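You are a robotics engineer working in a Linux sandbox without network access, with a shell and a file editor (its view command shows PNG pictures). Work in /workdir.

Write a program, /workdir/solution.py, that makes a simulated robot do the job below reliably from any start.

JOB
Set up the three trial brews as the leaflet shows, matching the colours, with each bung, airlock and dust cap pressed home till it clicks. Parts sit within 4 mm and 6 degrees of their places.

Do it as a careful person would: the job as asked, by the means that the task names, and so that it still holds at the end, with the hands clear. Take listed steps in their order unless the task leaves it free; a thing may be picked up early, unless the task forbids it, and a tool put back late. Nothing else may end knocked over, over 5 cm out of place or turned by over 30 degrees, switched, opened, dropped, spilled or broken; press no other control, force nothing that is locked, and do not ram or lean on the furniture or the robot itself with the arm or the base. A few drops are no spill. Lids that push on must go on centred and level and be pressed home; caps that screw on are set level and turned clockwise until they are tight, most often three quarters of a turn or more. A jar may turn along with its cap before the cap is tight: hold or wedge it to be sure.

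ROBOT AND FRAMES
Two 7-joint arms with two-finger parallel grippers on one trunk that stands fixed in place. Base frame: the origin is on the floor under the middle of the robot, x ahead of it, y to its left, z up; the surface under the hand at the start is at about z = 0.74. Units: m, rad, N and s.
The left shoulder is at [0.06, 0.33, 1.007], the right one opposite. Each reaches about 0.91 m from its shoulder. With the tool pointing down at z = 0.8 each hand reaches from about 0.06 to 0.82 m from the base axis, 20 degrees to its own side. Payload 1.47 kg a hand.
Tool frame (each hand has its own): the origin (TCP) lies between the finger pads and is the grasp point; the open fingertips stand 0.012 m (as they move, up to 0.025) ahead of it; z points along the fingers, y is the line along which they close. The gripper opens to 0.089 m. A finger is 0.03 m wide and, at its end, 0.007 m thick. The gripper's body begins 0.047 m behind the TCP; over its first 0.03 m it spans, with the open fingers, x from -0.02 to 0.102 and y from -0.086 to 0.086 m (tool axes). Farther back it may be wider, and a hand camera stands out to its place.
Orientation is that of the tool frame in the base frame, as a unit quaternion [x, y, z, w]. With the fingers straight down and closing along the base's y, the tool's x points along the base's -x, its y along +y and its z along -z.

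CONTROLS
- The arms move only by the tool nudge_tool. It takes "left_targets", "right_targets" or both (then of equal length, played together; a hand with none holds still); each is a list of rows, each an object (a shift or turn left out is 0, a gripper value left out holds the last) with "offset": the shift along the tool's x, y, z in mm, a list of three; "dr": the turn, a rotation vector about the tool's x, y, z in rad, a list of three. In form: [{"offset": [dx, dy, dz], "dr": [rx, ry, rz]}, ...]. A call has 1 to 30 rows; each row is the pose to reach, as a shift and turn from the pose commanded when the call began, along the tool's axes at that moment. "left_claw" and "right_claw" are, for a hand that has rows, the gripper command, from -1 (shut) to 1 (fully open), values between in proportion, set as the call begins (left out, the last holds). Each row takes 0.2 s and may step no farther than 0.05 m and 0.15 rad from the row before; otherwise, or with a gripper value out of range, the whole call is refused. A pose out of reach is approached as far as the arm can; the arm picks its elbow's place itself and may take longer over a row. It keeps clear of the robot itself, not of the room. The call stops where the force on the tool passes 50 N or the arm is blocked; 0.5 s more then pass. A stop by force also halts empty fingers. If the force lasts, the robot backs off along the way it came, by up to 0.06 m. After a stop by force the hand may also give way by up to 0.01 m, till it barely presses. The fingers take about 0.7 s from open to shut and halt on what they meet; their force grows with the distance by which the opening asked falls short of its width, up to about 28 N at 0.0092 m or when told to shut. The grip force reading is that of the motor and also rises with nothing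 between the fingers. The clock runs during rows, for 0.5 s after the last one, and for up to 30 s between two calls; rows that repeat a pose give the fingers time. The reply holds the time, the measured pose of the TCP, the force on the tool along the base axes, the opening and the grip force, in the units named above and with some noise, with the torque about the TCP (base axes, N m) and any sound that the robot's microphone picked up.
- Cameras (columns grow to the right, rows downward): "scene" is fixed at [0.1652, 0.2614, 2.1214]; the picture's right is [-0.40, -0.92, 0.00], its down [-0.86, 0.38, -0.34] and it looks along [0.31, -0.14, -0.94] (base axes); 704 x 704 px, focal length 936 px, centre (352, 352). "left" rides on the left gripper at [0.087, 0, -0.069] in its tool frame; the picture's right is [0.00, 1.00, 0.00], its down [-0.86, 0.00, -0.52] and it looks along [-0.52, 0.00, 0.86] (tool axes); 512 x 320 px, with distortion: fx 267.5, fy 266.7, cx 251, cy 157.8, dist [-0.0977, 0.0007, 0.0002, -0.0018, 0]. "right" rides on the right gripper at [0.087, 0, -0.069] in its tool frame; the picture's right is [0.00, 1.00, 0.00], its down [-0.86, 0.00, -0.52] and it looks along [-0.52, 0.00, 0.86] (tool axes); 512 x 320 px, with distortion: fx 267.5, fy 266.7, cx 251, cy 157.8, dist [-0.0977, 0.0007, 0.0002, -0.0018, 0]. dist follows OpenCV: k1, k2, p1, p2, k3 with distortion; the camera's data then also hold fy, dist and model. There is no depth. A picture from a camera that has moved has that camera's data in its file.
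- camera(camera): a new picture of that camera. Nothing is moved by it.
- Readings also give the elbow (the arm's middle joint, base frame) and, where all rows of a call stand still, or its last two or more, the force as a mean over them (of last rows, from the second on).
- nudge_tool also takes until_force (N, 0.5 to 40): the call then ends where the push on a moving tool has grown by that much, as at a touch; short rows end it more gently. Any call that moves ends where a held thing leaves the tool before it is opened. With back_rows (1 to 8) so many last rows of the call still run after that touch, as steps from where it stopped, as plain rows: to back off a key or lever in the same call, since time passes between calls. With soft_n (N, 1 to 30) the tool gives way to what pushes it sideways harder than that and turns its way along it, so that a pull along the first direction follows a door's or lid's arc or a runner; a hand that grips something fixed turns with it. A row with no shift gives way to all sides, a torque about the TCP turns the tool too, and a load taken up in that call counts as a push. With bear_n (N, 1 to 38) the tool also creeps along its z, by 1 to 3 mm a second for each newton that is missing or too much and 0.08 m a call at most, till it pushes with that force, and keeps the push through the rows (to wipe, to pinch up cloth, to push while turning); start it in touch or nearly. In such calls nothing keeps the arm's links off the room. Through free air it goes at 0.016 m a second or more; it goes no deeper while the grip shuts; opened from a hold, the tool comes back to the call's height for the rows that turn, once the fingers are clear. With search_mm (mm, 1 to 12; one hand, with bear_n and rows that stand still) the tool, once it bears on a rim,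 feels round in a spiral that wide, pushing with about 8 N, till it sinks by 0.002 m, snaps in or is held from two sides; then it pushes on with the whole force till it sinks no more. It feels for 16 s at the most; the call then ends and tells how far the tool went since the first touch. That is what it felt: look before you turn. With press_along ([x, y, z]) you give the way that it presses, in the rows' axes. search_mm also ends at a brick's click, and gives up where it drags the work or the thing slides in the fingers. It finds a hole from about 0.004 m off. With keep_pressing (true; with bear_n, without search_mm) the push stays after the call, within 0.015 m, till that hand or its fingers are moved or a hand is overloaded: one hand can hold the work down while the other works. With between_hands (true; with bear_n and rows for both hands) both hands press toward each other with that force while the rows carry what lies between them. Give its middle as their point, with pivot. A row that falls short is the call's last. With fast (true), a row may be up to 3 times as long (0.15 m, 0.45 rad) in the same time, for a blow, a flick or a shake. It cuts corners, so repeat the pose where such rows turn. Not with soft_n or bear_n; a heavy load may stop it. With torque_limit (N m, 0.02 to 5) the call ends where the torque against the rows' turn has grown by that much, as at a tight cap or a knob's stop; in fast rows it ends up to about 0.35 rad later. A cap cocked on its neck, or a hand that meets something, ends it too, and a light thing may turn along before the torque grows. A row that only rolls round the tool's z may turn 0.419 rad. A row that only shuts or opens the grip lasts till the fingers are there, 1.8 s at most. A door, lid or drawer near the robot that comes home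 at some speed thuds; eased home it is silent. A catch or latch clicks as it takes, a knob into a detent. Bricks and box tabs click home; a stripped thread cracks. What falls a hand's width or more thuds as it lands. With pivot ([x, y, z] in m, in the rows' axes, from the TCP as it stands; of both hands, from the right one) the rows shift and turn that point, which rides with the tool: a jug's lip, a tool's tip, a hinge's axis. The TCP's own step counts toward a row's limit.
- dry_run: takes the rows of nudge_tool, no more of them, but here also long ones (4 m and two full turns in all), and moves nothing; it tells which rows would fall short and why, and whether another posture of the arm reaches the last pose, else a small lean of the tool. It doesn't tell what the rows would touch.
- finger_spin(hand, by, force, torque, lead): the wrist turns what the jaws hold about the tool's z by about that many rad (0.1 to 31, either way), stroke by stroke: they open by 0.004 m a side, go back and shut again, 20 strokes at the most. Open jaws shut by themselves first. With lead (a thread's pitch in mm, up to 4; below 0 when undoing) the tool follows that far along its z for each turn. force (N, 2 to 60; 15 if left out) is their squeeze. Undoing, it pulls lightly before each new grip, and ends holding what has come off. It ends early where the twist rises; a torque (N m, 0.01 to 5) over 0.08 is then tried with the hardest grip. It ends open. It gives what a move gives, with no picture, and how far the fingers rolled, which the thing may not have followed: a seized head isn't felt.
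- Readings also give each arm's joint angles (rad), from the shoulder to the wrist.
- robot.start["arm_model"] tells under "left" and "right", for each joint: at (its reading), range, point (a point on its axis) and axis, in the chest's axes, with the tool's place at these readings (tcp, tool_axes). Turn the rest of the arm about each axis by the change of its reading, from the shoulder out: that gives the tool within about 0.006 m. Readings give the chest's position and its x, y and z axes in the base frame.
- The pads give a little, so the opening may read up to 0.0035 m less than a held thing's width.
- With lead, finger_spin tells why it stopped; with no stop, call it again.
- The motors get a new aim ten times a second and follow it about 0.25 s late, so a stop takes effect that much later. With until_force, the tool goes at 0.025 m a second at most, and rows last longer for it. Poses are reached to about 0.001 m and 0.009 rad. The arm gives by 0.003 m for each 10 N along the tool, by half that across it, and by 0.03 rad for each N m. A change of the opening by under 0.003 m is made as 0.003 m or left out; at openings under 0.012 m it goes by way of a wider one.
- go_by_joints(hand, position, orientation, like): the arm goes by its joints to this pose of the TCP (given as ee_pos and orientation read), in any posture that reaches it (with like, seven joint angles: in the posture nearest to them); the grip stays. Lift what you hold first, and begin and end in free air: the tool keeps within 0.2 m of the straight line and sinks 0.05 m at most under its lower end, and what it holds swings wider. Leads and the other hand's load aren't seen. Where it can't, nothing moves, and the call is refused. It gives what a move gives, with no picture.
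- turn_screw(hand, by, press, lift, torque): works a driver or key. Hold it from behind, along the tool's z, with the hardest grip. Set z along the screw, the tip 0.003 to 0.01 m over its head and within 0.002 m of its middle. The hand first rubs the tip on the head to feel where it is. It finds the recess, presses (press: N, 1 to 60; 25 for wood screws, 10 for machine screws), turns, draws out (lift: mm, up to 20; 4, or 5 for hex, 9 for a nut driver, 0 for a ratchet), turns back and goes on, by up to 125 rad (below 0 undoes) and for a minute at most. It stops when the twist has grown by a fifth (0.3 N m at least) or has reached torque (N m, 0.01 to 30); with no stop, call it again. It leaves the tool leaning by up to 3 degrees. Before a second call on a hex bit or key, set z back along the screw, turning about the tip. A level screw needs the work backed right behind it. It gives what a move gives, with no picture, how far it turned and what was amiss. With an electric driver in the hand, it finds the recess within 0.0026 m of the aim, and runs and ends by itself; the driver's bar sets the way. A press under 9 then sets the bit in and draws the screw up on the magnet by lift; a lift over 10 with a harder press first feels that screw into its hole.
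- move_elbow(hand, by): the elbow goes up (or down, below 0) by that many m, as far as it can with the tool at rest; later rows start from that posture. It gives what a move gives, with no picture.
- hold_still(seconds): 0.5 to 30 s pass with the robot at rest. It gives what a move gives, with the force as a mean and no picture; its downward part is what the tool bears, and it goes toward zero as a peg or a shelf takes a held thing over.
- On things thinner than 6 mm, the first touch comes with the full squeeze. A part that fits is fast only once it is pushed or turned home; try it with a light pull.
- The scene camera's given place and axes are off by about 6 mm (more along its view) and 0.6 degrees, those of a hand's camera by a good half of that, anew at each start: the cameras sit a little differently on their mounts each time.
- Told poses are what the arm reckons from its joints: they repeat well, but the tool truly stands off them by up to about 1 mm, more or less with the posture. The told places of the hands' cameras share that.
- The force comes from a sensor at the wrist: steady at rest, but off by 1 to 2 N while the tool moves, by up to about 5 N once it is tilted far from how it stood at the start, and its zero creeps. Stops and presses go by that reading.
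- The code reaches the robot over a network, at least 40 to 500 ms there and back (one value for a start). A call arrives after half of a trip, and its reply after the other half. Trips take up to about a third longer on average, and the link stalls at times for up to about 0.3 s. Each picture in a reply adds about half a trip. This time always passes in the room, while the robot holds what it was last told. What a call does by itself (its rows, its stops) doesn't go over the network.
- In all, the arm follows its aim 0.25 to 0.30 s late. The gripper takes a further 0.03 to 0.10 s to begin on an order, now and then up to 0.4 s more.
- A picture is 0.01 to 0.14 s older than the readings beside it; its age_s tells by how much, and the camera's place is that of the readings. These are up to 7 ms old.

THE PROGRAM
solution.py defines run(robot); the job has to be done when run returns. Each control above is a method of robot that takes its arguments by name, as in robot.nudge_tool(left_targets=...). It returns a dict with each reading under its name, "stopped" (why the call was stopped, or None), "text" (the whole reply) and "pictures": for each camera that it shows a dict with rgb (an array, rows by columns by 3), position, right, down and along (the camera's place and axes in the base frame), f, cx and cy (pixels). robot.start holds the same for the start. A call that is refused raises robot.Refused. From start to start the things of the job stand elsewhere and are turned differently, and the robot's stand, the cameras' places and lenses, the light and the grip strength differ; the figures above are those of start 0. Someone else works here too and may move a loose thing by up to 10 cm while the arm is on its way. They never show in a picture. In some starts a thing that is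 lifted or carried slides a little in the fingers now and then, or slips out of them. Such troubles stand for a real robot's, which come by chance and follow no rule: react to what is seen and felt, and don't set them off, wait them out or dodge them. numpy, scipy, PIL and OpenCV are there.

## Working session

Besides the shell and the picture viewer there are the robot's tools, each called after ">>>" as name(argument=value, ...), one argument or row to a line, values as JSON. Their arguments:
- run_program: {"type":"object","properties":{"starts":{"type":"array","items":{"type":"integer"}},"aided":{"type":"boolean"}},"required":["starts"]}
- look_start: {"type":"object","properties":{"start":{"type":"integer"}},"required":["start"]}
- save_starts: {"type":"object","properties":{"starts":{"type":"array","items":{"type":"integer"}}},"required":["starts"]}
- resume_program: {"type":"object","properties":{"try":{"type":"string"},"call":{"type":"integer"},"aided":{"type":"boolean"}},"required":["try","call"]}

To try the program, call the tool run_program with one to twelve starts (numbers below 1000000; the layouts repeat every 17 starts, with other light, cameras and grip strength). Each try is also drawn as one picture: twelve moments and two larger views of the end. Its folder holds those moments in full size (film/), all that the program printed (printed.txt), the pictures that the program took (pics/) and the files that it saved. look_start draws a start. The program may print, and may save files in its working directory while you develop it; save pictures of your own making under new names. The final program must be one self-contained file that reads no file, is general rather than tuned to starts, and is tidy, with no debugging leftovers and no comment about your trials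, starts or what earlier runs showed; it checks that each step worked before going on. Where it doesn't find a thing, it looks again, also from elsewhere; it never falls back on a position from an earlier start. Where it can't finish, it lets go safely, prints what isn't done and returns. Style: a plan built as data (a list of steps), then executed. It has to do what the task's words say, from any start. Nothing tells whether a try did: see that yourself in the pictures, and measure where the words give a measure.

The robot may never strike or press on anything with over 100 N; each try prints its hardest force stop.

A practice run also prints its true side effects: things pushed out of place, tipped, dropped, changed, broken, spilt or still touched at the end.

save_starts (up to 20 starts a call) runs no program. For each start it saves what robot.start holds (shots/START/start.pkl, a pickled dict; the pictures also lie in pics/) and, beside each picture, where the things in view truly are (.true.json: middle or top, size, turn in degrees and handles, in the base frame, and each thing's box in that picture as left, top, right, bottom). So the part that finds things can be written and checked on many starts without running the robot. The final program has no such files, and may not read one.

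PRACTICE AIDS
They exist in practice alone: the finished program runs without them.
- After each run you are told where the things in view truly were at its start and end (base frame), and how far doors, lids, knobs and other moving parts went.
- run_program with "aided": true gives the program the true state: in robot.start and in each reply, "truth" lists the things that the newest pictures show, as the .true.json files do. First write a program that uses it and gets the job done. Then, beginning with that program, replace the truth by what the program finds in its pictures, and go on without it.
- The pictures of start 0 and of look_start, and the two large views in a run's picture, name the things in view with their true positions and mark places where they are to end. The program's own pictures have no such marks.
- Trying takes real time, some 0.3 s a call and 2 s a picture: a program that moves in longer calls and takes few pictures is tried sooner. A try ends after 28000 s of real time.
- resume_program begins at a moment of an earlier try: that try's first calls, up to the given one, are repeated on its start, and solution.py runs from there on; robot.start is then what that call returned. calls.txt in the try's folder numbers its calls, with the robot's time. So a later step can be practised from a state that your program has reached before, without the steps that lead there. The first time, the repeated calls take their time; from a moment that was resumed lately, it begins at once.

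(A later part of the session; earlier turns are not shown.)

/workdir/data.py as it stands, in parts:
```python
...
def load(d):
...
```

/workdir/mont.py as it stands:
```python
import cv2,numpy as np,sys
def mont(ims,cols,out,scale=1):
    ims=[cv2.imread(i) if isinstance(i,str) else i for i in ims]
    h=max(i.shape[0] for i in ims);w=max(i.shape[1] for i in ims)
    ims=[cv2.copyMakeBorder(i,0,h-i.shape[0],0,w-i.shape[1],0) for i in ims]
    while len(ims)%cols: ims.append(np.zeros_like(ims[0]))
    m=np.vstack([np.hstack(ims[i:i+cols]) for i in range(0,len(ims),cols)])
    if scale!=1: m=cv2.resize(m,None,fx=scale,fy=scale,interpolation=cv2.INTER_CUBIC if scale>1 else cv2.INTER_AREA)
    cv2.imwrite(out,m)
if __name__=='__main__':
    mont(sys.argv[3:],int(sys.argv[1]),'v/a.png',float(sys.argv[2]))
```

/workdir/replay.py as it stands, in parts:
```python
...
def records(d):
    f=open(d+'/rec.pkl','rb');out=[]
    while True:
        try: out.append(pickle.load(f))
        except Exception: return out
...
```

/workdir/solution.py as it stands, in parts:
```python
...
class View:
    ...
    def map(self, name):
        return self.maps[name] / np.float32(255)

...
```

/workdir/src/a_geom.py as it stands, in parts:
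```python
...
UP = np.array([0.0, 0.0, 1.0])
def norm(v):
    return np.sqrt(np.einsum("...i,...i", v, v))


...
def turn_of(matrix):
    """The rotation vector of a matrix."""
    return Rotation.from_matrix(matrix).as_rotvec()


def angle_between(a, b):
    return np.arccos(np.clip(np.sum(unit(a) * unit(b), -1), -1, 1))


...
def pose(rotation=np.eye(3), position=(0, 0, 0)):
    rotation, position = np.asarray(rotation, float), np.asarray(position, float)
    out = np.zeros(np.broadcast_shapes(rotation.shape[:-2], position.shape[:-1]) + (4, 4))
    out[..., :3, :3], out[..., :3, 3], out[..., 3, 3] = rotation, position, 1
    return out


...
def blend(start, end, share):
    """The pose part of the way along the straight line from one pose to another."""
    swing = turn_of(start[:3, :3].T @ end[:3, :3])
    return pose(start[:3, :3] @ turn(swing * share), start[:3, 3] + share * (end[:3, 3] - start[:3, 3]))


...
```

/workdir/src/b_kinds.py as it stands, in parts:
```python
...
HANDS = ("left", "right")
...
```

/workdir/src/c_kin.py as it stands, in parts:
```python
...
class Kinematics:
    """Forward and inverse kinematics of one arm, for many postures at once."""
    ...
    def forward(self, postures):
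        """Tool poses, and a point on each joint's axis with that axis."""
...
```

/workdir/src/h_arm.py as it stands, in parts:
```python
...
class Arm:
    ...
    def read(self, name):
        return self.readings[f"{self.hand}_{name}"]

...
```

```bash
cd /workdir && sed -n '60,75p' runs/016_start2/calls.log | cut -c1-230; cat > q.py <<'E'
exec(open('replay.py').read())
np.set_printoptions(suppress=True,precision=3,linewidth=200)
for d in ['runs/016_start2','runs/016_start0']:
    R=records(d)
    last=None;shown=0
    for i,(n,k,r) in enumerate(R):
        if isinstance(r,str):
            h=k['hand']
            if shown<4 or d.endswith('0'):
                print(d,i,h,'from',np.array(last[h+'_joint angles']),np.array(last[h+'_ee_pos']),'elbow',last[h+'_elbow'],'\n      to',np.array(k['like']),np.array(k['position']),r)
            shown+=1
        elif 'left_ee_pos' in r: last=r
    print(R[0][2]['arm_model']['right']['range'])
E
python3 q.py
```

```text
100 170.9 go_by_joints left   {} -> [0.4428, 0.0633, 1.0596] F[-0.3, 0.0, -0.2] M[0.02, -0.05, 0.01] gap 0.074  
101 172.7 go_by_joints left   {} -> [0.2795, 0.3297, 1.1268] F[-0.1, -0.1, 0.1] M[0.02, -0.01, 0.0] gap 0.074  
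102 174.6 go_by_joints right   {} -> [0.4433, -0.2452, 0.9109] F[0.5, -0.1, 0.0] M[0.03, 0.07, -0.01] gap 0.0888  
105 177.2 go_by_joints right   {} -> [0.312, -0.1642, 0.8929] F[0.2, 0.0, 0.0] M[-0.01, 0.03, -0.02] gap 0.0888  
108 180.4 go_by_joints right   {} -> [0.321, -0.335, 0.8959] F[0.6, -0.1, 0.3] M[0.0, 0.08, 0.02] gap 0.0888  
111 183.1 nudge_tool right 1 [0, 0, 0] {'right_claw': 0.662921348314607} -> [0.3211, -0.3347, 0.8958] F[0.8, -0.1, 0.1] M[0.02, 0.11, 0.03] gap 0.074  
112 184.2 go_by_joints right   {} -> [0.2725, -0.3385, 0.9208] F[0.5, -0.1, -0.2] M[0.02, 0.07, 0.01] gap 0.074  
113 186.3 go_by_joints right   {} -> [0.4974, -0.4493, 0.9495] F[-0.2, 0.5, 0.1] M[-0.07, -0.02, -0.04] gap 0.074  
114 188.4 go_by_joints right   {} -> [0.3992, -0.2328, 0.8543] F[0.2, -0.2, 0.0] M[0.02, 0.02, 0.02] gap 0.074  
117 190.9 nudge_tool right 3 [-25.9, -0.2, 45.7] {} -> [0.3986, -0.2326, 0.8016] F[-0.3, 0.0, 0.0] M[-0.01, -0.02, -0.01] gap 0.074  
118 191.7 nudge_tool right 1 [0.5, 1.0, -0.0] {} -> [0.4002, -0.2323, 0.8017] F[0.2, 0.1, -0.1] M[0.0, 0.02, 0.0] gap 0.074  
119 193.1 nudge_tool right 3 [-11.6, -0.2, 19.1] {'until_force': 8} -> [0.4001, -0.2333, 0.7794] F[0.5, -0.2, 0.0] M[0.02, 0.05, 0.02] gap 0.074  
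120 194.6 nudge_tool right 1 [0, 0, 0] {'right_claw': -1.0} -> [0.4002, -0.2331, 0.7795] F[0.7, -0.3, 0.1] M[-0.04, 0.01, -0.02] gap 0.0572  
121 196.0 nudge_tool right 3 [37.2, -0.0, -65.2] {} -> [0.3996, -0.2329, 0.8544] F[0.2, 0.1, -4.0] M[-0.03, 0.06, 0.0] gap 0.0572  
122 223.6 nudge_tool right 1 [0, 0, 0] {'right_claw': 1.0} -> [0.4, -0.233, 0.8547] F[-0.1, 0.3, 0.1] M[-0.04, -0.01, -0.02] gap 0.0888  
123 225.5 go_by_joints right   {} -> [0.5913, -0.1561, 0.9924] F[0.1, -0.3, 0.0] M[0.02, 0.0, 0.02] gap 0.0888  
runs/016_start2 122 right from [-0.112  0.082 -0.098  2.475 -2.208 -0.635  1.103] [ 0.4   -0.233  0.854] elbow [0.1348, -0.3441, 1.2949] 
      to [-0.099  0.286  0.138  2.025 -0.822  0.407  0.835] [ 0.675 -0.326  0.913] it found no way there; nothing moved
runs/016_start2 123 right from [-0.112  0.082 -0.098  2.475 -2.208 -0.635  1.103] [ 0.4   -0.233  0.854] elbow [0.1348, -0.3441, 1.2949] 
      to [-0.096  0.328  0.153  1.969 -0.84   0.413  0.858] [ 0.691 -0.316  0.914] it found no way there; nothing moved
runs/016_start2 124 right from [-0.112  0.082 -0.098  2.475 -2.208 -0.635  1.103] [ 0.4   -0.233  0.854] elbow [0.1348, -0.3441, 1.2949] 
      to [-0.122  0.305  0.14   1.996 -0.838  0.43   0.827] [ 0.681 -0.344  0.913] it found no way there; nothing moved
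runs/016_start2 125 right from [-0.112  0.082 -0.098  2.475 -2.208 -0.635  1.103] [ 0.4   -0.233  0.854] elbow [0.1348, -0.3441, 1.2949] 
      to [-0.131  0.241  0.131  1.976 -0.817  0.508  0.856] [ 0.681 -0.37   0.954] it found no way there; nothing moved
[[-3.05433, 3.05433], [-2.02458, 2.05949], [-3.05433, 3.05433], [-0.05236, 3.15905], [-3.05433, 3.05433], [-1.65806, 3.10669], [-3.05433, 3.05433]]
runs/016_start0 58 left from [-0.089 -0.157  0.059  2.688 -1.18   0.403 -1.834] [0.464 0.368 0.852] elbow [0.0661, 0.327, 1.3053] 
      to [ 0.076  0.491  0.092  2.189 -0.526 -0.614  0.216] [0.67  0.125 0.911] it found no way there; nothing moved
runs/016_start0 59 left from [-0.089 -0.157  0.059  2.688 -1.18   0.403 -1.834] [0.464 0.368 0.852] elbow [0.0661, 0.327, 1.3053] 
      to [-0.04   0.079 -0.016  2.69  -0.765 -0.759  0.296] [0.538 0.201 0.945] it found no way there; nothing moved
runs/016_start0 60 left from [-0.089 -0.157  0.059  2.688 -1.18   0.403 -1.834] [0.464 0.368 0.852] elbow [0.0661, 0.327, 1.3053] 
      to [ 0.203  0.21  -0.172  2.497 -0.714 -0.707  0.358] [0.589 0.171 0.945] it found no way there; nothing moved
runs/016_start0 61 left from [-0.089 -0.157  0.059  2.688 -1.18   0.403 -1.834] [0.464 0.368 0.852] elbow [0.0661, 0.327, 1.3053] 
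      to [ 0.039  0.053 -0.021  2.804 -0.531 -0.8    0.165] [0.519 0.205 0.932] it found no way there; nothing moved
runs/016_start0 62 left from [-0.089 -0.157  0.059  2.688 -1.18   0.403 -1.834] [0.464 0.368 0.852] elbow [0.0661, 0.327, 1.3053] 
      to [ 0.501  0.452 -0.019  2.405  0.362 -0.781 -0.106] [0.615 0.13  0.884] it found no way there; nothing moved
runs/016_start0 63 left from [-0.089 -0.157  0.059  2.688 -1.18   0.403 -1.834] [0.464 0.368 0.852] elbow [0.0661, 0.327, 1.3053] 
      to [-0.026  0.359  0.049  2.352 -0.608 -0.666  0.261] [0.643 0.195 0.926] it found no way there; nothing moved
runs/016_start0 64 left from [-0.089 -0.157  0.059  2.688 -1.18   0.403 -1.834] [0.464 0.368 0.852] elbow [0.0661, 0.327, 1.3053] 
      to [ 0.436  0.236 -0.004  2.566  0.323 -0.725 -0.121] [0.587 0.163 0.926] it found no way there; nothing moved
runs/016_start0 65 left from [-0.089 -0.157  0.059  2.688 -1.18   0.403 -1.834] [0.464 0.368 0.852] elbow [0.0661, 0.327, 1.3053] 
      to [-0.112  0.066 -0.043  2.583 -1.323 -0.304 -0.697] [0.51  0.257 0.86 ] it found no way there; nothing moved
runs/016_start0 76 left from [ 0.476  0.086 -0.038  2.091 -1.744  0.314  1.943] [0.62  0.073 1.017] elbow [0.1301, 0.2959, 1.2939] 
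      to [ 0.256  0.765  0.171  1.757 -0.163 -0.415 -0.025] [0.744 0.013 0.896] it found no way there; nothing moved
runs/016_start0 77 left from [ 0.476  0.086 -0.038  2.091 -1.744  0.314  1.943] [0.62  0.073 1.017] elbow [0.1301, 0.2959, 1.2939] 
      to [ 0.999  0.562  0.024  2.189 -0.029 -0.657 -0.002] [ 0.396 -0.231  0.882] it found no way there; nothing moved
runs/016_start0 78 left from [ 0.476  0.086 -0.038  2.091 -1.744  0.314  1.943] [0.62  0.073 1.017] elbow [0.1301, 0.2959, 1.2939] 
      to [ 0.999  0.562  0.024  2.189 -0.029 -0.657 -0.002] [ 0.396 -0.231  0.882] it found no way there; nothing moved
runs/016_start0 79 left from [ 0.476  0.086 -0.038  2.091 -1.744  0.314  1.943] [0.62  0.073 1.017] elbow [0.1301, 0.2959, 1.2939] 
      to [ 0.999  0.562  0.024  2.189 -0.029 -0.657 -0.002] [ 0.396 -0.231  0.882] it found no way there; nothing moved
runs/016_start0 89 left from [ 0.45   0.328 -0.171  1.421 -1.004  1.037  1.454] [0.738 0.273 1.168] elbow [0.1929, 0.276, 1.2679] 
      to [-0.416  0.033  0.005  2.41  -0.535 -0.387  0.388] [0.623 0.484 1.023] it found no way there; nothing moved
runs/016_start0 91 left from [ 0.356  0.068 -0.187  1.599 -0.937  0.862  1.208] [0.699 0.331 1.239] elbow [0.1299, 0.3138, 1.2961] 
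      to [-0.482  0.205  0.013  2.557 -0.388 -0.687  0.16 ] [0.585 0.505 0.935] it found no way there; nothing moved
runs/016_start0 94 left from [ 0.209  0.096 -0.131  2.049 -0.086  0.082  0.374] [0.71  0.273 1.082] elbow [0.1399, 0.3201, 1.294] 
      to [ 0.072  0.221 -0.034  2.483  0.697 -0.676 -0.313] [0.606 0.446 0.943] it found no way there; nothing moved
runs/016_start0 95 left from [ 0.209  0.096 -0.131  2.049 -0.086  0.082  0.374] [0.71  0.273 1.082] elbow [0.1399, 0.3201, 1.294] 
      to [-0.631  0.025 -0.011  2.597 -0.728 -0.609  0.392] [0.548 0.525 0.977] it found no way there; nothing moved
runs/016_start0 96 left from [ 0.209  0.096 -0.131  2.049 -0.086  0.082  0.374] [0.71  0.273 1.082] elbow [0.1399, 0.3201, 1.294] 
      to [-0.011  0.146 -0.     2.644  0.577 -0.738 -0.219] [0.564 0.456 0.935] it found no way there; nothing moved
runs/016_start0 439 right from [ 0.326  0.016  0.03   2.396 -0.342  0.853 -0.974] [ 0.445 -0.235  0.846] elbow [0.1139, -0.3101, 1.2991] 
      to [-0.004  0.648 -0.016  2.048 -0.95  -1.029  0.378] [ 0.658 -0.137  0.938] it found no way there; nothing moved
runs/016_start0 440 right from [ 0.326  0.016  0.03   2.396 -0.342  0.853 -0.974] [ 0.445 -0.235  0.846] elbow [0.1139, -0.3101, 1.2991] 
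      to [-0.067  0.592 -0.019  2.166 -0.99  -1.087  0.336] [ 0.629 -0.165  0.938] it found no way there; nothing moved
runs/016_start0 441 right from [ 0.326  0.016  0.03   2.396 -0.342  0.853 -0.974] [ 0.445 -0.235  0.846] elbow [0.1139, -0.3101, 1.2991] 
      to [ 0.351 -0.051 -0.034  2.594 -0.654 -0.797  0.361] [ 0.502 -0.038  1.068] it found no way there; nothing moved
runs/016_start0 442 right from [ 0.326  0.016  0.03   2.396 -0.342  0.853 -0.974] [ 0.445 -0.235  0.846] elbow [0.1139, -0.3101, 1.2991] 
      to [ 0.381 -0.023 -0.03   2.421 -0.711 -0.672  0.474] [ 0.53  -0.01   1.103] it found no way there; nothing moved
runs/016_start0 443 right from [ 0.326  0.016  0.03   2.396 -0.342  0.853 -0.974] [ 0.445 -0.235  0.846] elbow [0.1139, -0.3101, 1.2991] 
      to [ 0.369 -0.135 -0.077  2.541 -0.783 -0.699  0.503] [ 0.502 -0.038  1.103] it found no way there; nothing moved
runs/016_start0 444 right from [ 0.326  0.016  0.03   2.396 -0.342  0.853 -0.974] [ 0.445 -0.235  0.846] elbow [0.1139, -0.3101, 1.2991] 
      to [-0.014  0.546 -0.013  2.267 -0.907 -1.1    0.271] [ 0.608 -0.144  0.938] it found no way there; nothing moved
runs/016_start0 445 right from [ 0.326  0.016  0.03   2.396 -0.342  0.853 -0.974] [ 0.445 -0.235  0.846] elbow [0.1139, -0.3101, 1.2991] 
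      to [-0.078  0.501 -0.016  2.165 -1.044 -1.04   0.426] [ 0.629 -0.165  0.973] it found no way there; nothing moved
runs/016_start0 446 right from [ 0.326  0.016  0.03   2.396 -0.342  0.853 -0.974] [ 0.445 -0.235  0.846] elbow [0.1139, -0.3101, 1.2991] 
      to [ 0.048  0.506 -0.008  2.357 -0.819 -1.116  0.213] [ 0.587 -0.123  0.938] it found no way there; nothing moved
runs/016_start0 447 right from [ 0.326  0.016  0.03   2.396 -0.342  0.853 -0.974] [ 0.445 -0.235  0.846] elbow [0.1139, -0.3101, 1.2991] 
      to [ 0.338 -0.024 -0.014  2.605 -0.624 -0.827  0.327] [ 0.502 -0.038  1.058] it found no way there; nothing moved
runs/016_start0 449 right from [ 0.332 -0.079  0.037  2.34  -0.3    0.997 -1.026] [ 0.446 -0.235  0.896] elbow [0.087, -0.319, 1.3028] 
      to [ 0.379  0.079  0.003  2.479 -0.564 -0.79   0.309] [ 0.53  -0.01   1.058] it found no way there; nothing moved
runs/016_start0 459 right from [ 0.398  0.473  0.052  1.63  -0.597  0.253 -0.675] [ 0.727 -0.005  1.014] elbow [0.225, -0.258, 1.244] 
      to [ 0.17   0.395  0.076  2.001 -0.864 -0.707  0.541] [ 0.651 -0.017  1.058] it found no way there; nothing moved
[[-3.05433, 3.05433], [-2.02458, 2.05949], [-3.05433, 3.05433], [-0.05236, 3.15905], [-3.05433, 3.05433], [-1.65806, 3.10669], [-3.05433, 3.05433]]
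```

```bash
cd /workdir && cat > q.py <<'E'
exec(open('replay.py').read())
np.set_printoptions(suppress=True,precision=2,linewidth=200)
ok=[];bad=[]
for d in sorted(glob.glob('runs/01[456]_*')):
    try: R=records(d)
    except: continue
    last=None
    for i,(n,k,r) in enumerate(R):
        if n=='go_by_joints':
            h=k['hand'];a=np.array(last[h+'_joint angles']);b=np.array(k['like'])
            if isinstance(r,str): bad.append((a,b,last[h+'_ee_pos'],k['position'],r))
            else: ok.append((a,b,np.array(r[h+'_joint angles']),last[h+'_ee_pos'],k['position'],r['clock']-last['clock']))
        if not isinstance(r,str) and 'left_ee_pos' in r: last=r
print(len(ok),len(bad))
print('bad with sign change',sum(a[5]*b[5]<0 for a,b,*_ in bad))
print('ok with sign change',sum(a[5]*b[5]<0 for a,b,*_ in ok))
for a,b,c,*_ in ok:
    if a[5]*b[5]<0: print('OK',a,b,np.abs(c-b).max().round(3))
seen=set()
for a,b,p,q,r in bad:
    if a[5]*b[5]>=0 and tuple(a) not in seen: print('BAD',a,b,p,np.round(q,3),r);seen.add(tuple(a))
dev=np.array([np.abs(c-b).max() for a,b,c,*_ in ok]);print(np.percentile(dev,[50,90,99,100]))
for a,b,c,*_ in ok:
    if np.abs(c-b).max()>0.2: print('DEV',a,b,c)
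E
python3 q.py
```

```text
1762 390
bad with sign change 378
ok with sign change 64
OK [ 0.01 -0.34  0.09  2.4  -1.5   0.07  1.57] [-0.74 -0.33  0.08  2.43 -2.06 -0.97  1.33] 0.02
OK [-0.26 -0.26  0.02  2.38 -1.15 -0.3   0.84] [ 0.16 -0.18  0.02  2.29 -0.32  0.36  0.44] 0.005
OK [ 0.   -0.34  0.1   2.39 -1.5   0.08  1.58] [-0.75 -0.33  0.08  2.43 -2.07 -0.98  1.34] 0.025
OK [-0.24 -0.26  0.    2.37 -1.16 -0.3   0.85] [ 0.16 -0.19  0.02  2.29 -0.31  0.36  0.43] 0.017
OK [ 0.   -0.33  0.1   2.4  -1.5   0.07  1.57] [-0.75 -0.33  0.08  2.43 -2.06 -0.97  1.34] 0.022
OK [-0.24 -0.26  0.    2.37 -1.17 -0.29  0.86] [ 0.16 -0.18  0.02  2.29 -0.32  0.36  0.44] 0.018
OK [ 0.01 -0.34  0.09  2.4  -1.51  0.08  1.58] [-0.75 -0.33  0.08  2.43 -2.07 -0.98  1.34] 0.027
OK [-0.24 -0.26  0.    2.36 -1.2  -0.29  0.9 ] [ 0.16 -0.19  0.02  2.29 -0.31  0.36  0.43] 0.008
OK [ 0.01 -0.33  0.09  2.4  -1.5   0.08  1.57] [-0.74 -0.33  0.08  2.43 -2.06 -0.97  1.33] 0.02
OK [-0.24 -0.25 -0.    2.37 -1.19 -0.3   0.88] [ 0.16 -0.18  0.02  2.29 -0.32  0.36  0.44] 0.013
OK [ 0.   -0.34  0.1   2.39 -1.52  0.08  1.6 ] [-0.75 -0.33  0.08  2.43 -2.07 -0.98  1.34] 0.016
OK [-0.24 -0.26  0.01  2.36 -1.19 -0.29  0.88] [ 0.16 -0.19  0.02  2.29 -0.31  0.36  0.43] 0.01
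OK [ 0.02 -0.34  0.08  2.4  -1.53  0.08  1.6 ] [-0.75 -0.32  0.08  2.43 -2.06 -0.98  1.33] 0.022
OK [-0.22 -0.26 -0.02  2.36 -1.2  -0.29  0.88] [ 0.15 -0.19  0.02  2.3  -0.31  0.36  0.43] 0.011
OK [-0.   -0.34  0.1   2.39 -1.51  0.08  1.59] [-0.75 -0.33  0.08  2.43 -2.07 -0.98  1.34] 0.017
OK [-0.25 -0.26  0.02  2.36 -1.19 -0.29  0.87] [ 0.16 -0.19  0.02  2.29 -0.31  0.36  0.43] 0.003
OK [-0.   -0.34  0.1   2.4  -1.51  0.07  1.58] [-0.74 -0.33  0.08  2.43 -2.07 -0.97  1.34] 0.023
OK [-0.27 -0.25  0.03  2.35 -1.21 -0.3   0.9 ] [ 0.16 -0.18  0.02  2.29 -0.31  0.36  0.43] 0.008
OK [ 0.   -0.34  0.09  2.4  -1.51  0.08  1.59] [-0.75 -0.33  0.08  2.43 -2.07 -0.98  1.34] 0.02
OK [-0.24 -0.26  0.01  2.37 -1.18 -0.3   0.87] [ 0.16 -0.19  0.02  2.3  -0.31  0.36  0.43] 0.045
OK [ 0.   -0.33  0.09  2.4  -1.48  0.07  1.55] [-0.75 -0.33  0.08  2.43 -2.06 -0.97  1.34] 0.022
OK [-0.23 -0.26  0.    2.37 -1.18 -0.3   0.87] [ 0.16 -0.18  0.02  2.29 -0.32  0.36  0.44] 0.014
OK [ 0.   -0.34  0.1   2.4  -1.49  0.07  1.56] [-0.75 -0.33  0.08  2.43 -2.07 -0.98  1.34] 0.022
OK [-0.24 -0.26  0.01  2.37 -1.17 -0.29  0.87] [ 0.16 -0.19  0.02  2.29 -0.31  0.36  0.43] 0.013
OK [ 0.01 -0.34  0.09  2.4  -1.49  0.08  1.57] [-0.74 -0.33  0.08  2.43 -2.06 -0.97  1.33] 0.018
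OK [-0.25 -0.25  0.01  2.37 -1.17 -0.3   0.85] [ 0.16 -0.18  0.02  2.29 -0.32  0.36  0.44] 0.004
OK [ 0.   -0.34  0.1   2.4  -1.51  0.08  1.58] [-0.75 -0.33  0.08  2.43 -2.07 -0.98  1.34] 0.021
OK [-0.25 -0.26  0.01  2.36 -1.21 -0.29  0.9 ] [ 0.16 -0.19  0.02  2.29 -0.31  0.36  0.43] 0.007
OK [0.26 0.36 0.01 2.02 0.47 0.56 1.98] [ 0.11  0.44  0.12  2.24  0.04 -0.33 -0.1 ] 0.006
OK [ 0.11  0.44  0.13  2.24  0.04 -0.33 -0.1 ] [ 0.26  0.4   0.1   1.74  0.81  0.38 -1.12] 0.004
OK [ 0.01 -0.34  0.09  2.4  -1.51  0.08  1.58] [-0.75 -0.33  0.08  2.43 -2.06 -0.97  1.33] 0.02
OK [-0.24 -0.26 -0.    2.37 -1.19 -0.3   0.87] [ 0.16 -0.18  0.02  2.29 -0.32  0.36  0.44] 0.012
OK [ 0.01 -0.34  0.09  2.39 -1.5   0.08  1.57] [-0.75 -0.33  0.08  2.43 -2.07 -0.98  1.34] 0.023
OK [-0.24 -0.26  0.01  2.37 -1.17 -0.29  0.87] [ 0.16 -0.19  0.02  2.29 -0.32  0.36  0.43] 0.015
OK [-0.33 -0.09 -0.05  2.25 -0.47  0.34  0.12] [-0.83  0.67  0.02  2.25 -0.89 -1.07  0.17] 0.015
OK [-0.84  0.67  0.04  2.25 -0.89 -1.06  0.16] [-0.5   0.17  0.21  2.09 -0.33  0.2   0.4 ] 0.029
OK [ 0.   -0.34  0.09  2.4  -1.51  0.08  1.58] [-0.74 -0.33  0.08  2.43 -2.06 -0.97  1.33] 0.018
OK [-0.25 -0.26  0.01  2.38 -1.14 -0.3   0.83] [ 0.16 -0.18  0.02  2.29 -0.32  0.36  0.44] 0.005
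OK [ 0.   -0.34  0.1   2.39 -1.52  0.09  1.6 ] [-0.75 -0.33  0.08  2.43 -2.07 -0.98  1.34] 0.028
OK [-0.24 -0.26  0.01  2.38 -1.12 -0.3   0.81] [ 0.16 -0.19  0.02  2.29 -0.31  0.36  0.43] 0.011
OK [0.46 0.48 0.   1.35 0.   1.31 0.46] [ 0.34  0.03  0.01  2.55  0.12 -0.76 -0.07] 0.02
OK [-0.29  0.33  0.02  2.54 -0.35 -0.62  0.11] [-0.17  0.17  0.15  2.06 -0.03  0.47 -0.01] 0.005
OK [ 0.04 -0.34  0.07  2.4  -1.51  0.09  1.58] [-0.74 -0.32  0.08  2.43 -2.07 -0.97  1.34] 0.02
OK [-0.24 -0.26  0.01  2.37 -1.15 -0.29  0.84] [ 0.16 -0.18  0.02  2.29 -0.31  0.36  0.43] 0.005
OK [ 0.   -0.34  0.1   2.39 -1.51  0.08  1.58] [-0.76 -0.33  0.09  2.42 -2.08 -0.99  1.35] 0.027
OK [-0.25 -0.27  0.01  2.36 -1.17 -0.3   0.86] [ 0.16 -0.2   0.02  2.29 -0.3   0.37  0.42] 0.003
OK [-0.19 -0.3  -0.06  2.62 -0.98  0.35  0.89] [-0.1   0.08 -0.11  2.48 -2.2  -0.63  1.1 ] 0.028
OK [-0.11  0.08 -0.1   2.48 -2.21 -0.64  1.1 ] [ 0.36 -0.05 -0.04  2.28 -1.42  0.32  1.43] 0.2
OK [ 0.22 -0.21  0.09  2.31 -1.41  0.11  1.5 ] [-0.53 -0.45  0.06  2.66 -1.93 -1.15  1.06] 0.022
OK [-0.51 -0.45  0.04  2.65 -1.93 -1.14  1.06] [ 0.25 -0.13  0.01  2.28 -0.32  0.22  0.38] 0.034
OK [ 0.02 -0.37  0.13  2.36 -1.48  0.14  1.69] [-0.7  -0.46  0.17  2.45 -2.15 -0.87  1.63] 0.013
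OK [-0.39 -0.21  0.1   2.23 -0.73 -0.17  0.31] [-0.06  0.03  0.01  2.02  0.68  0.53 -1.  ] 0.06
OK [ 0.01 -0.34  0.09  2.4  -1.51  0.08  1.58] [-0.75 -0.32  0.08  2.43 -2.06 -0.98  1.33] 0.024
OK [-0.24 -0.26  0.    2.37 -1.19 -0.3   0.87] [ 0.15 -0.19  0.02  2.3  -0.31  0.36  0.43] 0.009
OK [ 0.   -0.33  0.1   2.39 -1.52  0.08  1.6 ] [-0.75 -0.33  0.08  2.43 -2.07 -0.98  1.34] 0.017
OK [-0.25 -0.26  0.01  2.35 -1.21 -0.3   0.9 ] [ 0.16 -0.19  0.02  2.29 -0.31  0.36  0.43] 0.02
OK [ 1.14  0.27 -0.29  1.98  0.21  0.72  1.42] [ 1.27  0.6  -0.11  2.11  1.06 -0.6  -0.43] 0.009
OK [ 1.29  0.6  -0.12  2.11  1.07 -0.59 -0.45] [ 1.    0.37 -0.14  1.92  0.5   0.25 -0.79] 0.003
OK [ 0.   -0.34  0.09  2.4  -1.5   0.07  1.57] [-0.74 -0.33  0.08  2.43 -2.07 -0.97  1.34] 0.016
OK [-0.27 -0.25  0.03  2.35 -1.21 -0.3   0.9 ] [ 0.16 -0.18  0.02  2.29 -0.31  0.36  0.43] 0.004
OK [ 0.01 -0.34  0.09  2.4  -1.5   0.08  1.57] [-0.75 -0.33  0.08  2.43 -2.07 -0.98  1.34] 0.02
OK [-0.24 -0.26  0.    2.36 -1.22 -0.3   0.9 ] [ 0.16 -0.19  0.02  2.3  -0.31  0.36  0.43] 0.012
OK [ 0.09 -0.29  0.12  2.54  0.09  0.28  0.61] [-0.05  0.18  0.02  2.59 -0.4  -0.7   0.16] 0.054
OK [-0.4   0.46  0.01  2.58 -0.42 -0.78  0.05] [-0.51 -0.18  0.09  2.43  0.1   0.68 -0.09] 0.047
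BAD [0.22 0.48 0.01 1.28 0.35 1.31 1.72] [ 0.59  0.51  0.01  1.21 -0.22  1.14 -2.47] [0.6558, -0.1209, 1.0268] [0.64 0.02 1.05] it found no way there; nothing moved
BAD [0.21 0.5  0.01 1.1  0.34 1.46 1.76] [ 0.56  0.4  -0.    1.47 -0.34  1.13 -1.93] [0.6564, -0.1201, 1.0776] [ 0.63 -0.05  1.01] it found no way there; nothing moved
BAD [-0.11  0.08 -0.1   2.48 -2.21 -0.64  1.1 ] [ 0.38  0.33 -0.03  2.03 -0.85 -0.01  0.04] [0.3996, -0.2329, 0.8544] [ 0.65 -0.05  0.94] it found no way there; nothing moved
[0.02 0.06 0.19 0.63]
DEV [ 0.23  0.   -0.11  2.01  0.04  1.13  1.67] [-0.09  0.05  0.    2.09  0.4   1.07  1.27] [ 0.11  0.06 -0.21  2.08  0.41  1.08  1.26]
DEV [ 0.54  0.04  0.07  2.07 -0.01  1.04  1.66] [ 0.94  0.03  0.    2.06 -0.04  1.4  -0.09] [ 0.67  0.03  0.28  2.06 -0.04  1.4  -0.09]
DEV [0.04 0.09 0.02 1.95 0.01 1.1  1.1 ] [0.36 0.11 0.   1.93 0.   1.1  0.63] [ 0.16  0.11  0.12  1.93 -0.01  1.1   0.79]
DEV [ 0.33 -0.06  0.12  2.48 -0.54  1.03 -0.77] [ 0.62 -0.15  0.2   2.2   0.08  0.8  -0.55] [ 0.33 -0.06  0.11  2.48 -0.55  1.03 -0.77]
DEV [-0.34  0.14 -0.02  2.19  0.25  1.1   0.54] [ 0.15  0.05 -0.    2.32 -0.32  1.02 -0.7 ] [-0.09  0.05  0.24  2.32 -0.34  1.02 -0.68]
DEV [-0.38 -0.31 -0.02  2.56  0.44  0.89  1.42] [ 0.24  0.05  0.    2.16 -0.1   1.27 -0.23] [ 0.02  0.05  0.22  2.16 -0.1   1.26 -0.22]
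DEV [-0.09 -0.16  0.06  2.69 -1.18  0.4  -1.83] [ 0.29 -0.01  0.04  2.36 -1.15  0.44 -0.5 ] [ 0.06 -0.02  0.27  2.36 -1.14  0.44 -0.51]
DEV [-0.15  0.26 -0.01  1.94 -0.06  1.29 -0.15] [-0.56  0.01 -0.    2.31  0.18  1.14  0.39] [-0.34  0.01 -0.22  2.31  0.18  1.13  0.39]
DEV [-0.11  0.08 -0.1   2.48 -2.21 -0.64  1.1 ] [ 0.36 -0.05 -0.04  2.28 -1.42  0.32  1.43] [ 0.16 -0.05  0.16  2.28 -1.41  0.31  1.41]
DEV [-0.96 -0.17 -0.02  2.42  0.44  0.92  1.36] [-0.45  0.04 -0.01  2.2   0.    0.9   0.58] [-0.66  0.04  0.2   2.2  -0.01  0.9   0.59]
DEV [ 0.03 -0.11  0.03  2.35 -0.42  0.97 -1.26] [-0.44  0.02 -0.01  2.21  0.    0.91 -0.45] [-0.23  0.02 -0.22  2.21  0.01  0.91 -0.46]
DEV [-0.42 -0.12  0.    2.37  0.    0.88  0.1 ] [-0.91 -0.01 -0.01  2.25  0.    0.9  -0.39] [-0.64 -0.02 -0.27  2.25 -0.01  0.9  -0.38]
DEV [-0.46  0.02 -0.22  2.36  0.26  0.95  0.72] [-0.9  -0.03 -0.01  2.24  0.36  1.1   0.99] [-0.57 -0.03 -0.33  2.24  0.36  1.09  0.99]
DEV [ 0.05 -0.02  0.08  2.14 -0.27  0.88  1.08] [ 0.48 -0.04  0.    2.16 -0.17  0.79  0.59] [ 0.23 -0.04  0.24  2.16 -0.15  0.78  0.57]
DEV [ 0.6   0.07 -0.02  2.04 -0.19  0.83  0.7 ] [-0.26  0.02 -0.    2.02  0.    1.1   0.79] [ 0.14  0.03 -0.4   2.02  0.01  1.1   0.78]
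DEV [0.15 0.31 0.01 1.59 0.05 1.59 0.15] [ 0.57 -0.01  0.    2.05 -0.16  1.42 -0.43] [ 0.34 -0.02  0.23  2.05 -0.16  1.41 -0.43]
DEV [ 0.55  0.23 -0.01  1.71 -0.    1.2  -0.51] [0.25 0.02 0.01 2.03 0.39 1.03 1.64] [ 0.45  0.02 -0.19  2.04  0.4   1.03  1.63]
```

```bash
cd /workdir && cat > q.py <<'E'
exec(open('replay.py').read())
exec(open('src/a_geom.py').read());exec(open('src/b_kinds.py').read());exec(open('src/c_kin.py').read())
np.set_printoptions(suppress=True,precision=2,linewidth=200)
rows=[];seen=set()
for d in sorted(glob.glob('runs/01[456]_*')):
    try: R=records(d)
    except: continue
    s=R[0][2];K={h:Kinematics(s['arm_model'][h],pose(np.array(s['chest axes']).T,s['chest position'])) for h in HANDS}
    last=None
    for i,(n,k,r) in enumerate(R):
        if n=='go_by_joints':
            h=k['hand'];a=np.array(last[h+'_joint angles']);b=np.array(k['like']);bad=isinstance(r,str)
            key=(tuple(a.round(1)),tuple(b.round(1)))
            if a[5]*b[5]<0 and key not in seen:
                seen.add(key)
                T,P,A=K[h].forward(np.linspace(a,b,41));p=T[:,:3,3]
                stray=norm(p-np.linspace(p[0],p[-1],41)).max();sag=p[[0,-1],2].min()-p[:,2].min()
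                dev=max(norm(turn_of(blend(T[0],T[-1],x)[:3,:3].T@t[:3,:3])) for x,t in zip(np.linspace(0,1,41),T))
                rows.append((bad,last[h+'_finger_gap'],last[h+'_grip_force'],stray,sag,dev,np.abs(b-a).max(),a,b,d[5:],i,p[0,2],p[-1,2]))
        if not isinstance(r,str) and 'left_ee_pos' in r: last=r
cnt={}
for r in sorted(rows,key=lambda r:(r[0],r[1])):
    cnt[tuple(r[7].round(1))]=cnt.get(tuple(r[7].round(1)),0)+1
    if cnt[tuple(r[7].round(1))]<=2: print('BAD' if r[0] else 'ok ',np.array(r[1:7]),r[7],r[8],r[9],r[10],np.array(r[11:]))
E
python3 q.py
```

```text
ok  [ 0.02 27.7   0.03  0.    0.06  0.84] [ 1.29  0.6  -0.12  2.11  1.07 -0.59 -0.45] [ 1.    0.37 -0.14  1.92  0.5   0.25 -0.79] 016_start4 170 [0.85 0.93]
ok  [ 0.03 27.7   0.03  0.    0.04  0.97] [ 0.09 -0.29  0.12  2.54  0.09  0.28  0.61] [-0.05  0.18  0.02  2.59 -0.4  -0.7   0.16] 016_start5 356 [0.99 0.94]
ok  [ 0.03 27.9   0.08  0.01  0.15  2.07] [0.46 0.48 0.   1.35 0.   1.31 0.46] [ 0.34  0.03  0.01  2.55  0.12 -0.76 -0.07] 016_start10 342 [0.98 1.06]
ok  [ 0.04 28.3   0.04  0.    0.14  1.02] [ 0.11  0.44  0.13  2.24  0.04 -0.33 -0.1 ] [ 0.26  0.4   0.1   1.74  0.81  0.38 -1.12] 016_start0 687 [0.86 0.98]
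ok  [0.05 0.1  0.06 0.   0.14 1.45] [-0.4   0.46  0.01  2.58 -0.42 -0.78  0.05] [-0.51 -0.18  0.09  2.43  0.1   0.68 -0.09] 016_start5 386 [0.81 0.92]
ok  [0.05 0.1  0.03 0.   0.06 1.09] [-0.29  0.33  0.02  2.54 -0.35 -0.62  0.11] [-0.17  0.17  0.15  2.06 -0.03  0.47 -0.01] 016_start10 363 [0.86 0.95]
ok  [0.05 0.   0.07 0.   0.34 1.85] [ 1.14  0.27 -0.29  1.98  0.21  0.72  1.42] [ 1.27  0.6  -0.11  2.11  1.06 -0.6  -0.43] 016_start4 163 [0.9  0.85]
ok  [0.05 0.   0.05 0.   0.08 1.26] [-0.84  0.67  0.04  2.25 -0.89 -1.06  0.16] [-0.5   0.17  0.21  2.09 -0.33  0.2   0.4 ] 016_start1 113 [0.87 0.99]
ok  [0.05 0.   0.03 0.01 0.12 2.08] [0.26 0.36 0.01 2.02 0.47 0.56 1.98] [ 0.11  0.44  0.12  2.24  0.04 -0.33 -0.1 ] 016_start0 680 [0.85 0.86]
ok  [0.07 0.1  0.05 0.   0.12 1.4 ] [-0.33 -0.09 -0.05  2.25 -0.47  0.34  0.12] [-0.83  0.67  0.02  2.25 -0.89 -1.07  0.17] 016_start1 109 [1.03 0.87]
ok  [0.07 0.1  0.08 0.   0.19 1.22] [-0.19 -0.3  -0.06  2.62 -0.98  0.35  0.89] [-0.1   0.08 -0.11  2.48 -2.2  -0.63  1.1 ] 016_start2 114 [0.95 0.85]
ok  [0.09 0.1  0.04 0.   0.1  0.85] [-0.24 -0.26  0.    2.37 -1.17 -0.29  0.86] [ 0.16 -0.18  0.02  2.29 -0.32  0.36  0.44] 014_start9 10 [1.13 1.05]
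ok  [0.09 0.1  0.03 0.   0.07 1.04] [ 0.01 -0.34  0.09  2.4  -1.5   0.07  1.57] [-0.74 -0.33  0.08  2.43 -2.06 -0.97  1.33] 014_start10 7 [1.09 1.05]
ok  [0.09 0.1  0.03 0.   0.1  0.83] [-0.26 -0.26  0.02  2.38 -1.15 -0.3   0.84] [ 0.16 -0.18  0.02  2.29 -0.32  0.36  0.44] 014_start10 12 [1.13 1.05]
ok  [0.09 0.1  0.04 0.   0.1  0.84] [-0.24 -0.26  0.    2.37 -1.16 -0.3   0.85] [ 0.16 -0.19  0.02  2.29 -0.31  0.36  0.43] 014_start10 32 [1.13 1.05]
ok  [0.09 0.   0.03 0.   0.07 1.06] [ 0.   -0.34  0.09  2.4  -1.51  0.08  1.59] [-0.75 -0.33  0.08  2.43 -2.07 -0.98  1.34] 015_start5 25 [1.09 1.05]
ok  [0.09 0.   0.03 0.   0.1  0.82] [-0.25 -0.26  0.01  2.38 -1.14 -0.3   0.83] [ 0.16 -0.18  0.02  2.29 -0.32  0.36  0.44] 016_start10 12 [1.13 1.05]
ok  [0.09 0.1  0.04 0.   0.11 0.96] [-0.11  0.08 -0.1   2.48 -2.21 -0.64  1.1 ] [ 0.36 -0.05 -0.04  2.28 -1.42  0.32  1.43] 016_start2 463 [0.85 0.99]
ok  [0.09 0.1  0.03 0.   0.07 1.26] [ 0.22 -0.21  0.09  2.31 -1.41  0.11  1.5 ] [-0.53 -0.45  0.06  2.66 -1.93 -1.15  1.06] 016_start2 488 [1.08 1.05]
ok  [0.09 0.1  0.11 0.   0.37 1.61] [-0.51 -0.45  0.04  2.65 -1.93 -1.14  1.06] [ 0.25 -0.13  0.01  2.28 -0.32  0.22  0.38] 016_start2 491 [1.05 1.05]
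ok  [0.09 0.1  0.03 0.   0.11 1.02] [ 0.02 -0.37  0.13  2.36 -1.48  0.14  1.69] [-0.7  -0.46  0.17  2.45 -2.15 -0.87  1.63] 016_start2 558 [1.13 1.05]
ok  [0.09 0.1  0.06 0.   0.22 1.41] [-0.39 -0.21  0.1   2.23 -0.73 -0.17  0.31] [-0.06  0.03  0.01  2.02  0.68  0.53 -1.  ] 016_start2 562 [1.2  1.05]
ok  [0.09 0.1  0.04 0.   0.11 0.89] [-0.27 -0.25  0.03  2.35 -1.21 -0.3   0.9 ] [ 0.16 -0.18  0.02  2.29 -0.31  0.36  0.43] 016_start5 13 [1.13 1.05]
ok  [0.09 0.1  0.04 0.   0.1  0.87] [-0.25 -0.26  0.02  2.36 -1.19 -0.29  0.87] [ 0.16 -0.19  0.02  2.29 -0.31  0.36  0.43] 015_start4 28 [1.13 1.05]
BAD [ 0.03 28.3   0.05  0.    0.1   1.07] [ 0.1  -0.22  0.04  2.53  0.24  0.37  0.63] [-0.16  0.21  0.02  2.54 -0.55 -0.7   0.23] 016_start5 347 [0.94 0.94]
BAD [ 0.03 28.3   0.05  0.    0.11  1.11] [ 0.1  -0.22  0.04  2.53  0.24  0.37  0.63] [-0.2   0.12  0.01  2.67 -0.59 -0.74  0.22] 016_start5 348 [0.94 0.94]
BAD [ 0.03 27.7   0.02  0.    0.07  0.97] [ 0.09 -0.29  0.12  2.54  0.09  0.28  0.61] [ 0.44  0.16  0.    2.62  0.25 -0.69 -0.1 ] 016_start5 353 [0.99 0.94]
BAD [ 0.03 27.7   0.09  0.01  0.08  1.91] [ 0.15 -0.09 -0.07  2.54  0.38  0.72  1.36] [-0.01  0.39  0.02  2.64 -0.27 -1.2   0.03] 016_start10 326 [0.85 0.94]
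BAD [ 0.03 27.7   0.06  0.    0.21  1.51] [ 0.15 -0.09 -0.07  2.54  0.38  0.72  1.36] [ 0.32 -0.16  0.05  2.48  0.2  -0.5  -0.15] 016_start10 327 [0.85 1.14]
BAD [ 0.03 27.6   0.07  0.    0.37  1.78] [ 0.34 -0.34 -0.04  2.6  -0.11  0.6   1.55] [ 0.78  0.01  0.    2.73  0.62 -0.97 -0.24] 016_start10 330 [0.93 1.02]
BAD [ 0.03 27.6   0.08  0.    0.42  2.  ] [ 0.34 -0.34 -0.04  2.6  -0.11  0.6   1.55] [ 0.84 -0.24  0.08  2.78  0.87 -0.86 -0.45] 016_start10 331 [0.93 1.07]
BAD [ 0.03 27.7   0.09  0.    0.42  1.79] [ 0.33 -0.42 -0.04  2.51 -0.09  0.77  1.53] [ 0.85 -0.08  0.02  2.84  0.71 -1.01 -0.25] 016_start10 334 [0.98 1.02]
BAD [ 0.03 27.7   0.07  0.03  0.15  1.97] [ 0.33 -0.42 -0.04  2.51 -0.09  0.77  1.53] [-0.12  0.1   0.01  2.92 -0.38 -1.2   0.05] 016_start10 335 [0.98 0.97]
BAD [ 0.03 28.    0.09  0.    0.37  1.88] [ 0.33  0.02  0.03  2.4  -0.34  0.85 -0.97] [-0.    0.65 -0.02  2.05 -0.95 -1.03  0.38] 016_start0 439 [0.85 0.94]
BAD [ 0.03 28.    0.09  0.    0.37  1.94] [ 0.33  0.02  0.03  2.4  -0.34  0.85 -0.97] [-0.07  0.59 -0.02  2.17 -0.99 -1.09  0.34] 016_start0 440 [0.85 0.94]
BAD [ 0.03 28.5   0.08  0.    0.34  1.79] [ 0.33 -0.08  0.04  2.34 -0.3   1.   -1.03] [ 0.38  0.08  0.    2.48 -0.56 -0.79  0.31] 016_start0 449 [0.9  1.06]
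BAD [ 0.03 28.4   0.02  0.    0.13  1.22] [ 0.4   0.47  0.05  1.63 -0.6   0.25 -0.68] [ 0.17  0.39  0.08  2.   -0.86 -0.71  0.54] 016_start0 459 [1.01 1.06]
BAD [ 0.06 28.1   0.08  0.    0.23  1.39] [-0.11  0.08 -0.1   2.48 -2.21 -0.64  1.1 ] [-0.1   0.29  0.14  2.03 -0.82  0.41  0.83] 016_start2 122 [0.85 0.91]
BAD [ 0.06 27.8   0.04  0.    0.25  2.05] [-0.09 -0.16  0.06  2.69 -1.18  0.4  -1.83] [ 0.08  0.49  0.09  2.19 -0.53 -0.61  0.22] 016_start0 58 [0.85 0.91]
BAD [ 0.06 27.8   0.05  0.01  0.25  2.13] [-0.09 -0.16  0.06  2.69 -1.18  0.4  -1.83] [-0.04  0.08 -0.02  2.69 -0.76 -0.76  0.3 ] 016_start0 59 [0.85 0.94]
BAD [ 0.06 27.8   0.07  0.    0.28  1.97] [ 0.48  0.09 -0.04  2.09 -1.74  0.31  1.94] [ 0.26  0.76  0.17  1.76 -0.16 -0.41 -0.02] 016_start0 76 [1.02 0.9 ]
BAD [ 0.06 27.8   0.09  0.    0.38  1.95] [ 0.48  0.09 -0.04  2.09 -1.74  0.31  1.94] [ 1.    0.56  0.02  2.19 -0.03 -0.66 -0.  ] 016_start0 77 [1.02 0.88]
BAD [ 0.06 27.7   0.06  0.    0.25  1.42] [ 0.45  0.33 -0.17  1.42 -1.    1.04  1.45] [-0.42  0.03  0.01  2.41 -0.54 -0.39  0.39] 016_start0 89 [1.17 1.02]
BAD [ 0.06 28.1   0.08  0.    0.27  1.55] [ 0.36  0.07 -0.19  1.6  -0.94  0.86  1.21] [-0.48  0.21  0.01  2.56 -0.39 -0.69  0.16] 016_start0 91 [1.24 0.94]
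BAD [ 0.06 28.2   0.04  0.    0.14  0.78] [ 0.21  0.1  -0.13  2.05 -0.09  0.08  0.37] [ 0.07  0.22 -0.03  2.48  0.7  -0.68 -0.31] 016_start0 94 [1.08 0.94]
BAD [ 0.06 28.2   0.05  0.    0.09  0.84] [ 0.21  0.1  -0.13  2.05 -0.09  0.08  0.37] [-0.63  0.02 -0.01  2.6  -0.73 -0.61  0.39] 016_start0 95 [1.08 0.98]
```

```bash
cd /workdir && cat > q.py <<'E'
exec(open('replay.py').read())
exec(open('src/a_geom.py').read());exec(open('src/b_kinds.py').read());exec(open('src/c_kin.py').read())
np.set_printoptions(suppress=True,precision=2,linewidth=200)
rows=[];seen=set()
for d in sorted(glob.glob('runs/01[456]_*')):
    try: R=records(d)
    except: continue
    s=R[0][2];K={h:Kinematics(s['arm_model'][h],pose(np.array(s['chest axes']).T,s['chest position'])) for h in HANDS}
    last=None
    for i,(n,k,r) in enumerate(R):
        if n=='go_by_joints':
            h=k['hand'];a=np.array(last[h+'_joint angles']);b=np.array(k['like']);bad=isinstance(r,str)
            key=(tuple(a.round(2)),tuple(b.round(2)))
            if key not in seen and np.abs(b-a).max()<3:
                seen.add(key)
                T,P,A=K[h].forward(np.linspace(a,b,41));p=T[:,:3,3]
                g=T[:,2,:3]
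                f=dict(bad=bad,held=last[h+'_grip_force']>10,rot=norm(turn_of(T[0,:3,:3].T@T[-1,:3,:3])),tilt=angle_between(g[0],g[-1]),tiltmax=angle_between(g[0],g).max(),
                  zch=angle_between(T[0,:3,2],T[-1,:3,2]),lean0=angle_between(T[0,:3,2],-UP),lean1=angle_between(T[-1,:3,2],-UP),dist=norm(p[0]-p[-1]),dz=p[-1,2]-p[0,2],a=a,b=b,d=d,i=i,dq=np.abs(b-a).max(),dn=norm(b-a),d6=abs(b-a)[5],
                  wsag=min(P[0,5,2],P[-1,5,2])-P[:,5,2].min())
                rows.append(f)
        if not isinstance(r,str) and 'left_ee_pos' in r: last=r
pickle.dump(rows,open('v/gbj.pkl','wb'))
for name in 'rot tilt tiltmax zch lean0 lean1 dist dz dq dn d6 wsag'.split():
    for lab,sel in (('okheld',lambda r:r['held'] and not r['bad']),('bad',lambda r:r['bad'])):
        v=[r[name] for r in rows if sel(r)];print(name,lab,len(v),np.percentile(v,[0,5,25,50,75,95,99,100]))
E
python3 q.py
```

```text
rot okheld 613 [0.   0.   0.   0.01 0.39 1.18 1.76 3.13]
rot bad 60 [0.28 0.44 1.12 1.36 1.73 2.77 2.96 2.96]
tilt okheld 613 [0.   0.   0.   0.   0.01 0.86 1.44 1.89]
tilt bad 60 [0.   0.01 0.25 0.86 1.57 1.58 1.58 1.58]
tiltmax okheld 613 [0.   0.   0.   0.   0.03 0.86 1.44 1.89]
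tiltmax bad 60 [0.19 0.26 0.36 0.86 1.57 1.58 1.58 1.58]
zch okheld 613 [0.   0.   0.   0.   0.14 0.82 1.34 1.59]
zch bad 60 [0.24 0.43 0.61 0.83 1.02 1.5  1.5  1.5 ]
lean0 okheld 613 [0.   0.   0.01 0.26 0.53 1.55 1.57 1.58]
lean0 bad 60 [0.25 0.27 0.29 0.52 0.58 1.04 1.05 1.05]
lean1 okheld 613 [0.   0.   0.03 0.27 0.67 1.57 1.57 1.61]
lean1 bad 60 [0.58 0.6  0.65 1.05 1.31 1.31 1.31 1.31]
dist okheld 613 [0.   0.05 0.07 0.12 0.19 0.32 0.41 0.52]
dist bad 60 [0.06 0.08 0.17 0.28 0.32 0.37 0.4  0.41]
dz okheld 613 [-0.27 -0.13 -0.05  0.    0.07  0.16  0.24  0.27]
dz bad 60 [-0.3  -0.14  0.01  0.07  0.09  0.25  0.27  0.29]
dq okheld 613 [0.01 0.12 0.19 0.33 0.53 1.23 2.06 2.22]
dq bad 60 [0.78 0.9  1.34 1.47 1.9  2.05 2.16 2.19]
dn okheld 613 [0.02 0.17 0.28 0.47 0.76 1.62 2.37 2.8 ]
dn bad 60 [1.35 1.38 1.84 2.05 2.5  2.74 2.8  2.86]
d6 okheld 613 [0.   0.01 0.06 0.14 0.25 0.52 0.87 2.07]
d6 bad 60 [0.63 0.73 1.05 1.14 1.55 1.95 1.98 1.99]
wsag okheld 613 [0. 0. 0. 0. 0. 0. 0. 0.]
wsag bad 60 [0. 0. 0. 0. 0. 0. 0. 0.]
```

```bash
cd /workdir && grep -n "" runs/016_start2/calls.txt | sed -n '120,126p' | cut -c1-200; cp solution.py v/solution_dev_016.py; cat src/a_geom.py src/b_kinds.py src/c_kin.py > solution.py; cat >> solution.py <<'E'
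import pickle
np.set_printoptions(suppress=True,precision=2,linewidth=200)
def run(robot):
    s=pickle.load(open('/workdir/runs/016_start2/rec.pkl','rb'))[2]
    K=Kinematics(s['arm_model']['right'],pose(np.array(s['chest axes']).T,s['chest position']))
    st=dict(robot.start)
    def go(q,like=True):
        T=K.forward(q)[0][0]
        try:
            r=robot.go_by_joints(hand='right',position=T[:3,3].tolist(),orientation=Rotation.from_matrix(T[:3,:3]).as_quat().tolist(),**({'like':list(map(float,q))} if like else {}))
        except robot.Refused as e:
            print('refused',q,T[:3,3]);return False
        st.update(r);print('ok',q,np.array(r['right_joint angles']),r['right_ee_pos'],r['stopped']);return True
    a=np.array(st['right_joint angles']);print(a,st['right_finger_gap'])
    b=np.array([-0.099,0.286,0.138,2.025,-0.822,0.407,0.835])
    for sh in (1,0.9,0.8,0.7,0.6,0.5,0.4,0.3,0.2,0.1):
        if go(a+sh*(b-a)): break
    go(b)
    for k in range(2):
        c=np.array(st['right_joint angles'])
        for sh in (1,0.8,0.6,0.4,0.2):
            if go(c+sh*(a-c)): break
E
```

```text
120:120 194.6 s nudge_tool
121:121 196.0 s nudge_tool
122:122 223.6 s nudge_tool
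123:123 225.5 s go_by_joints
124:124 227.3 s go_by_joints
125:125 228.4 s hold_still
126:126 228.4 s camera
```

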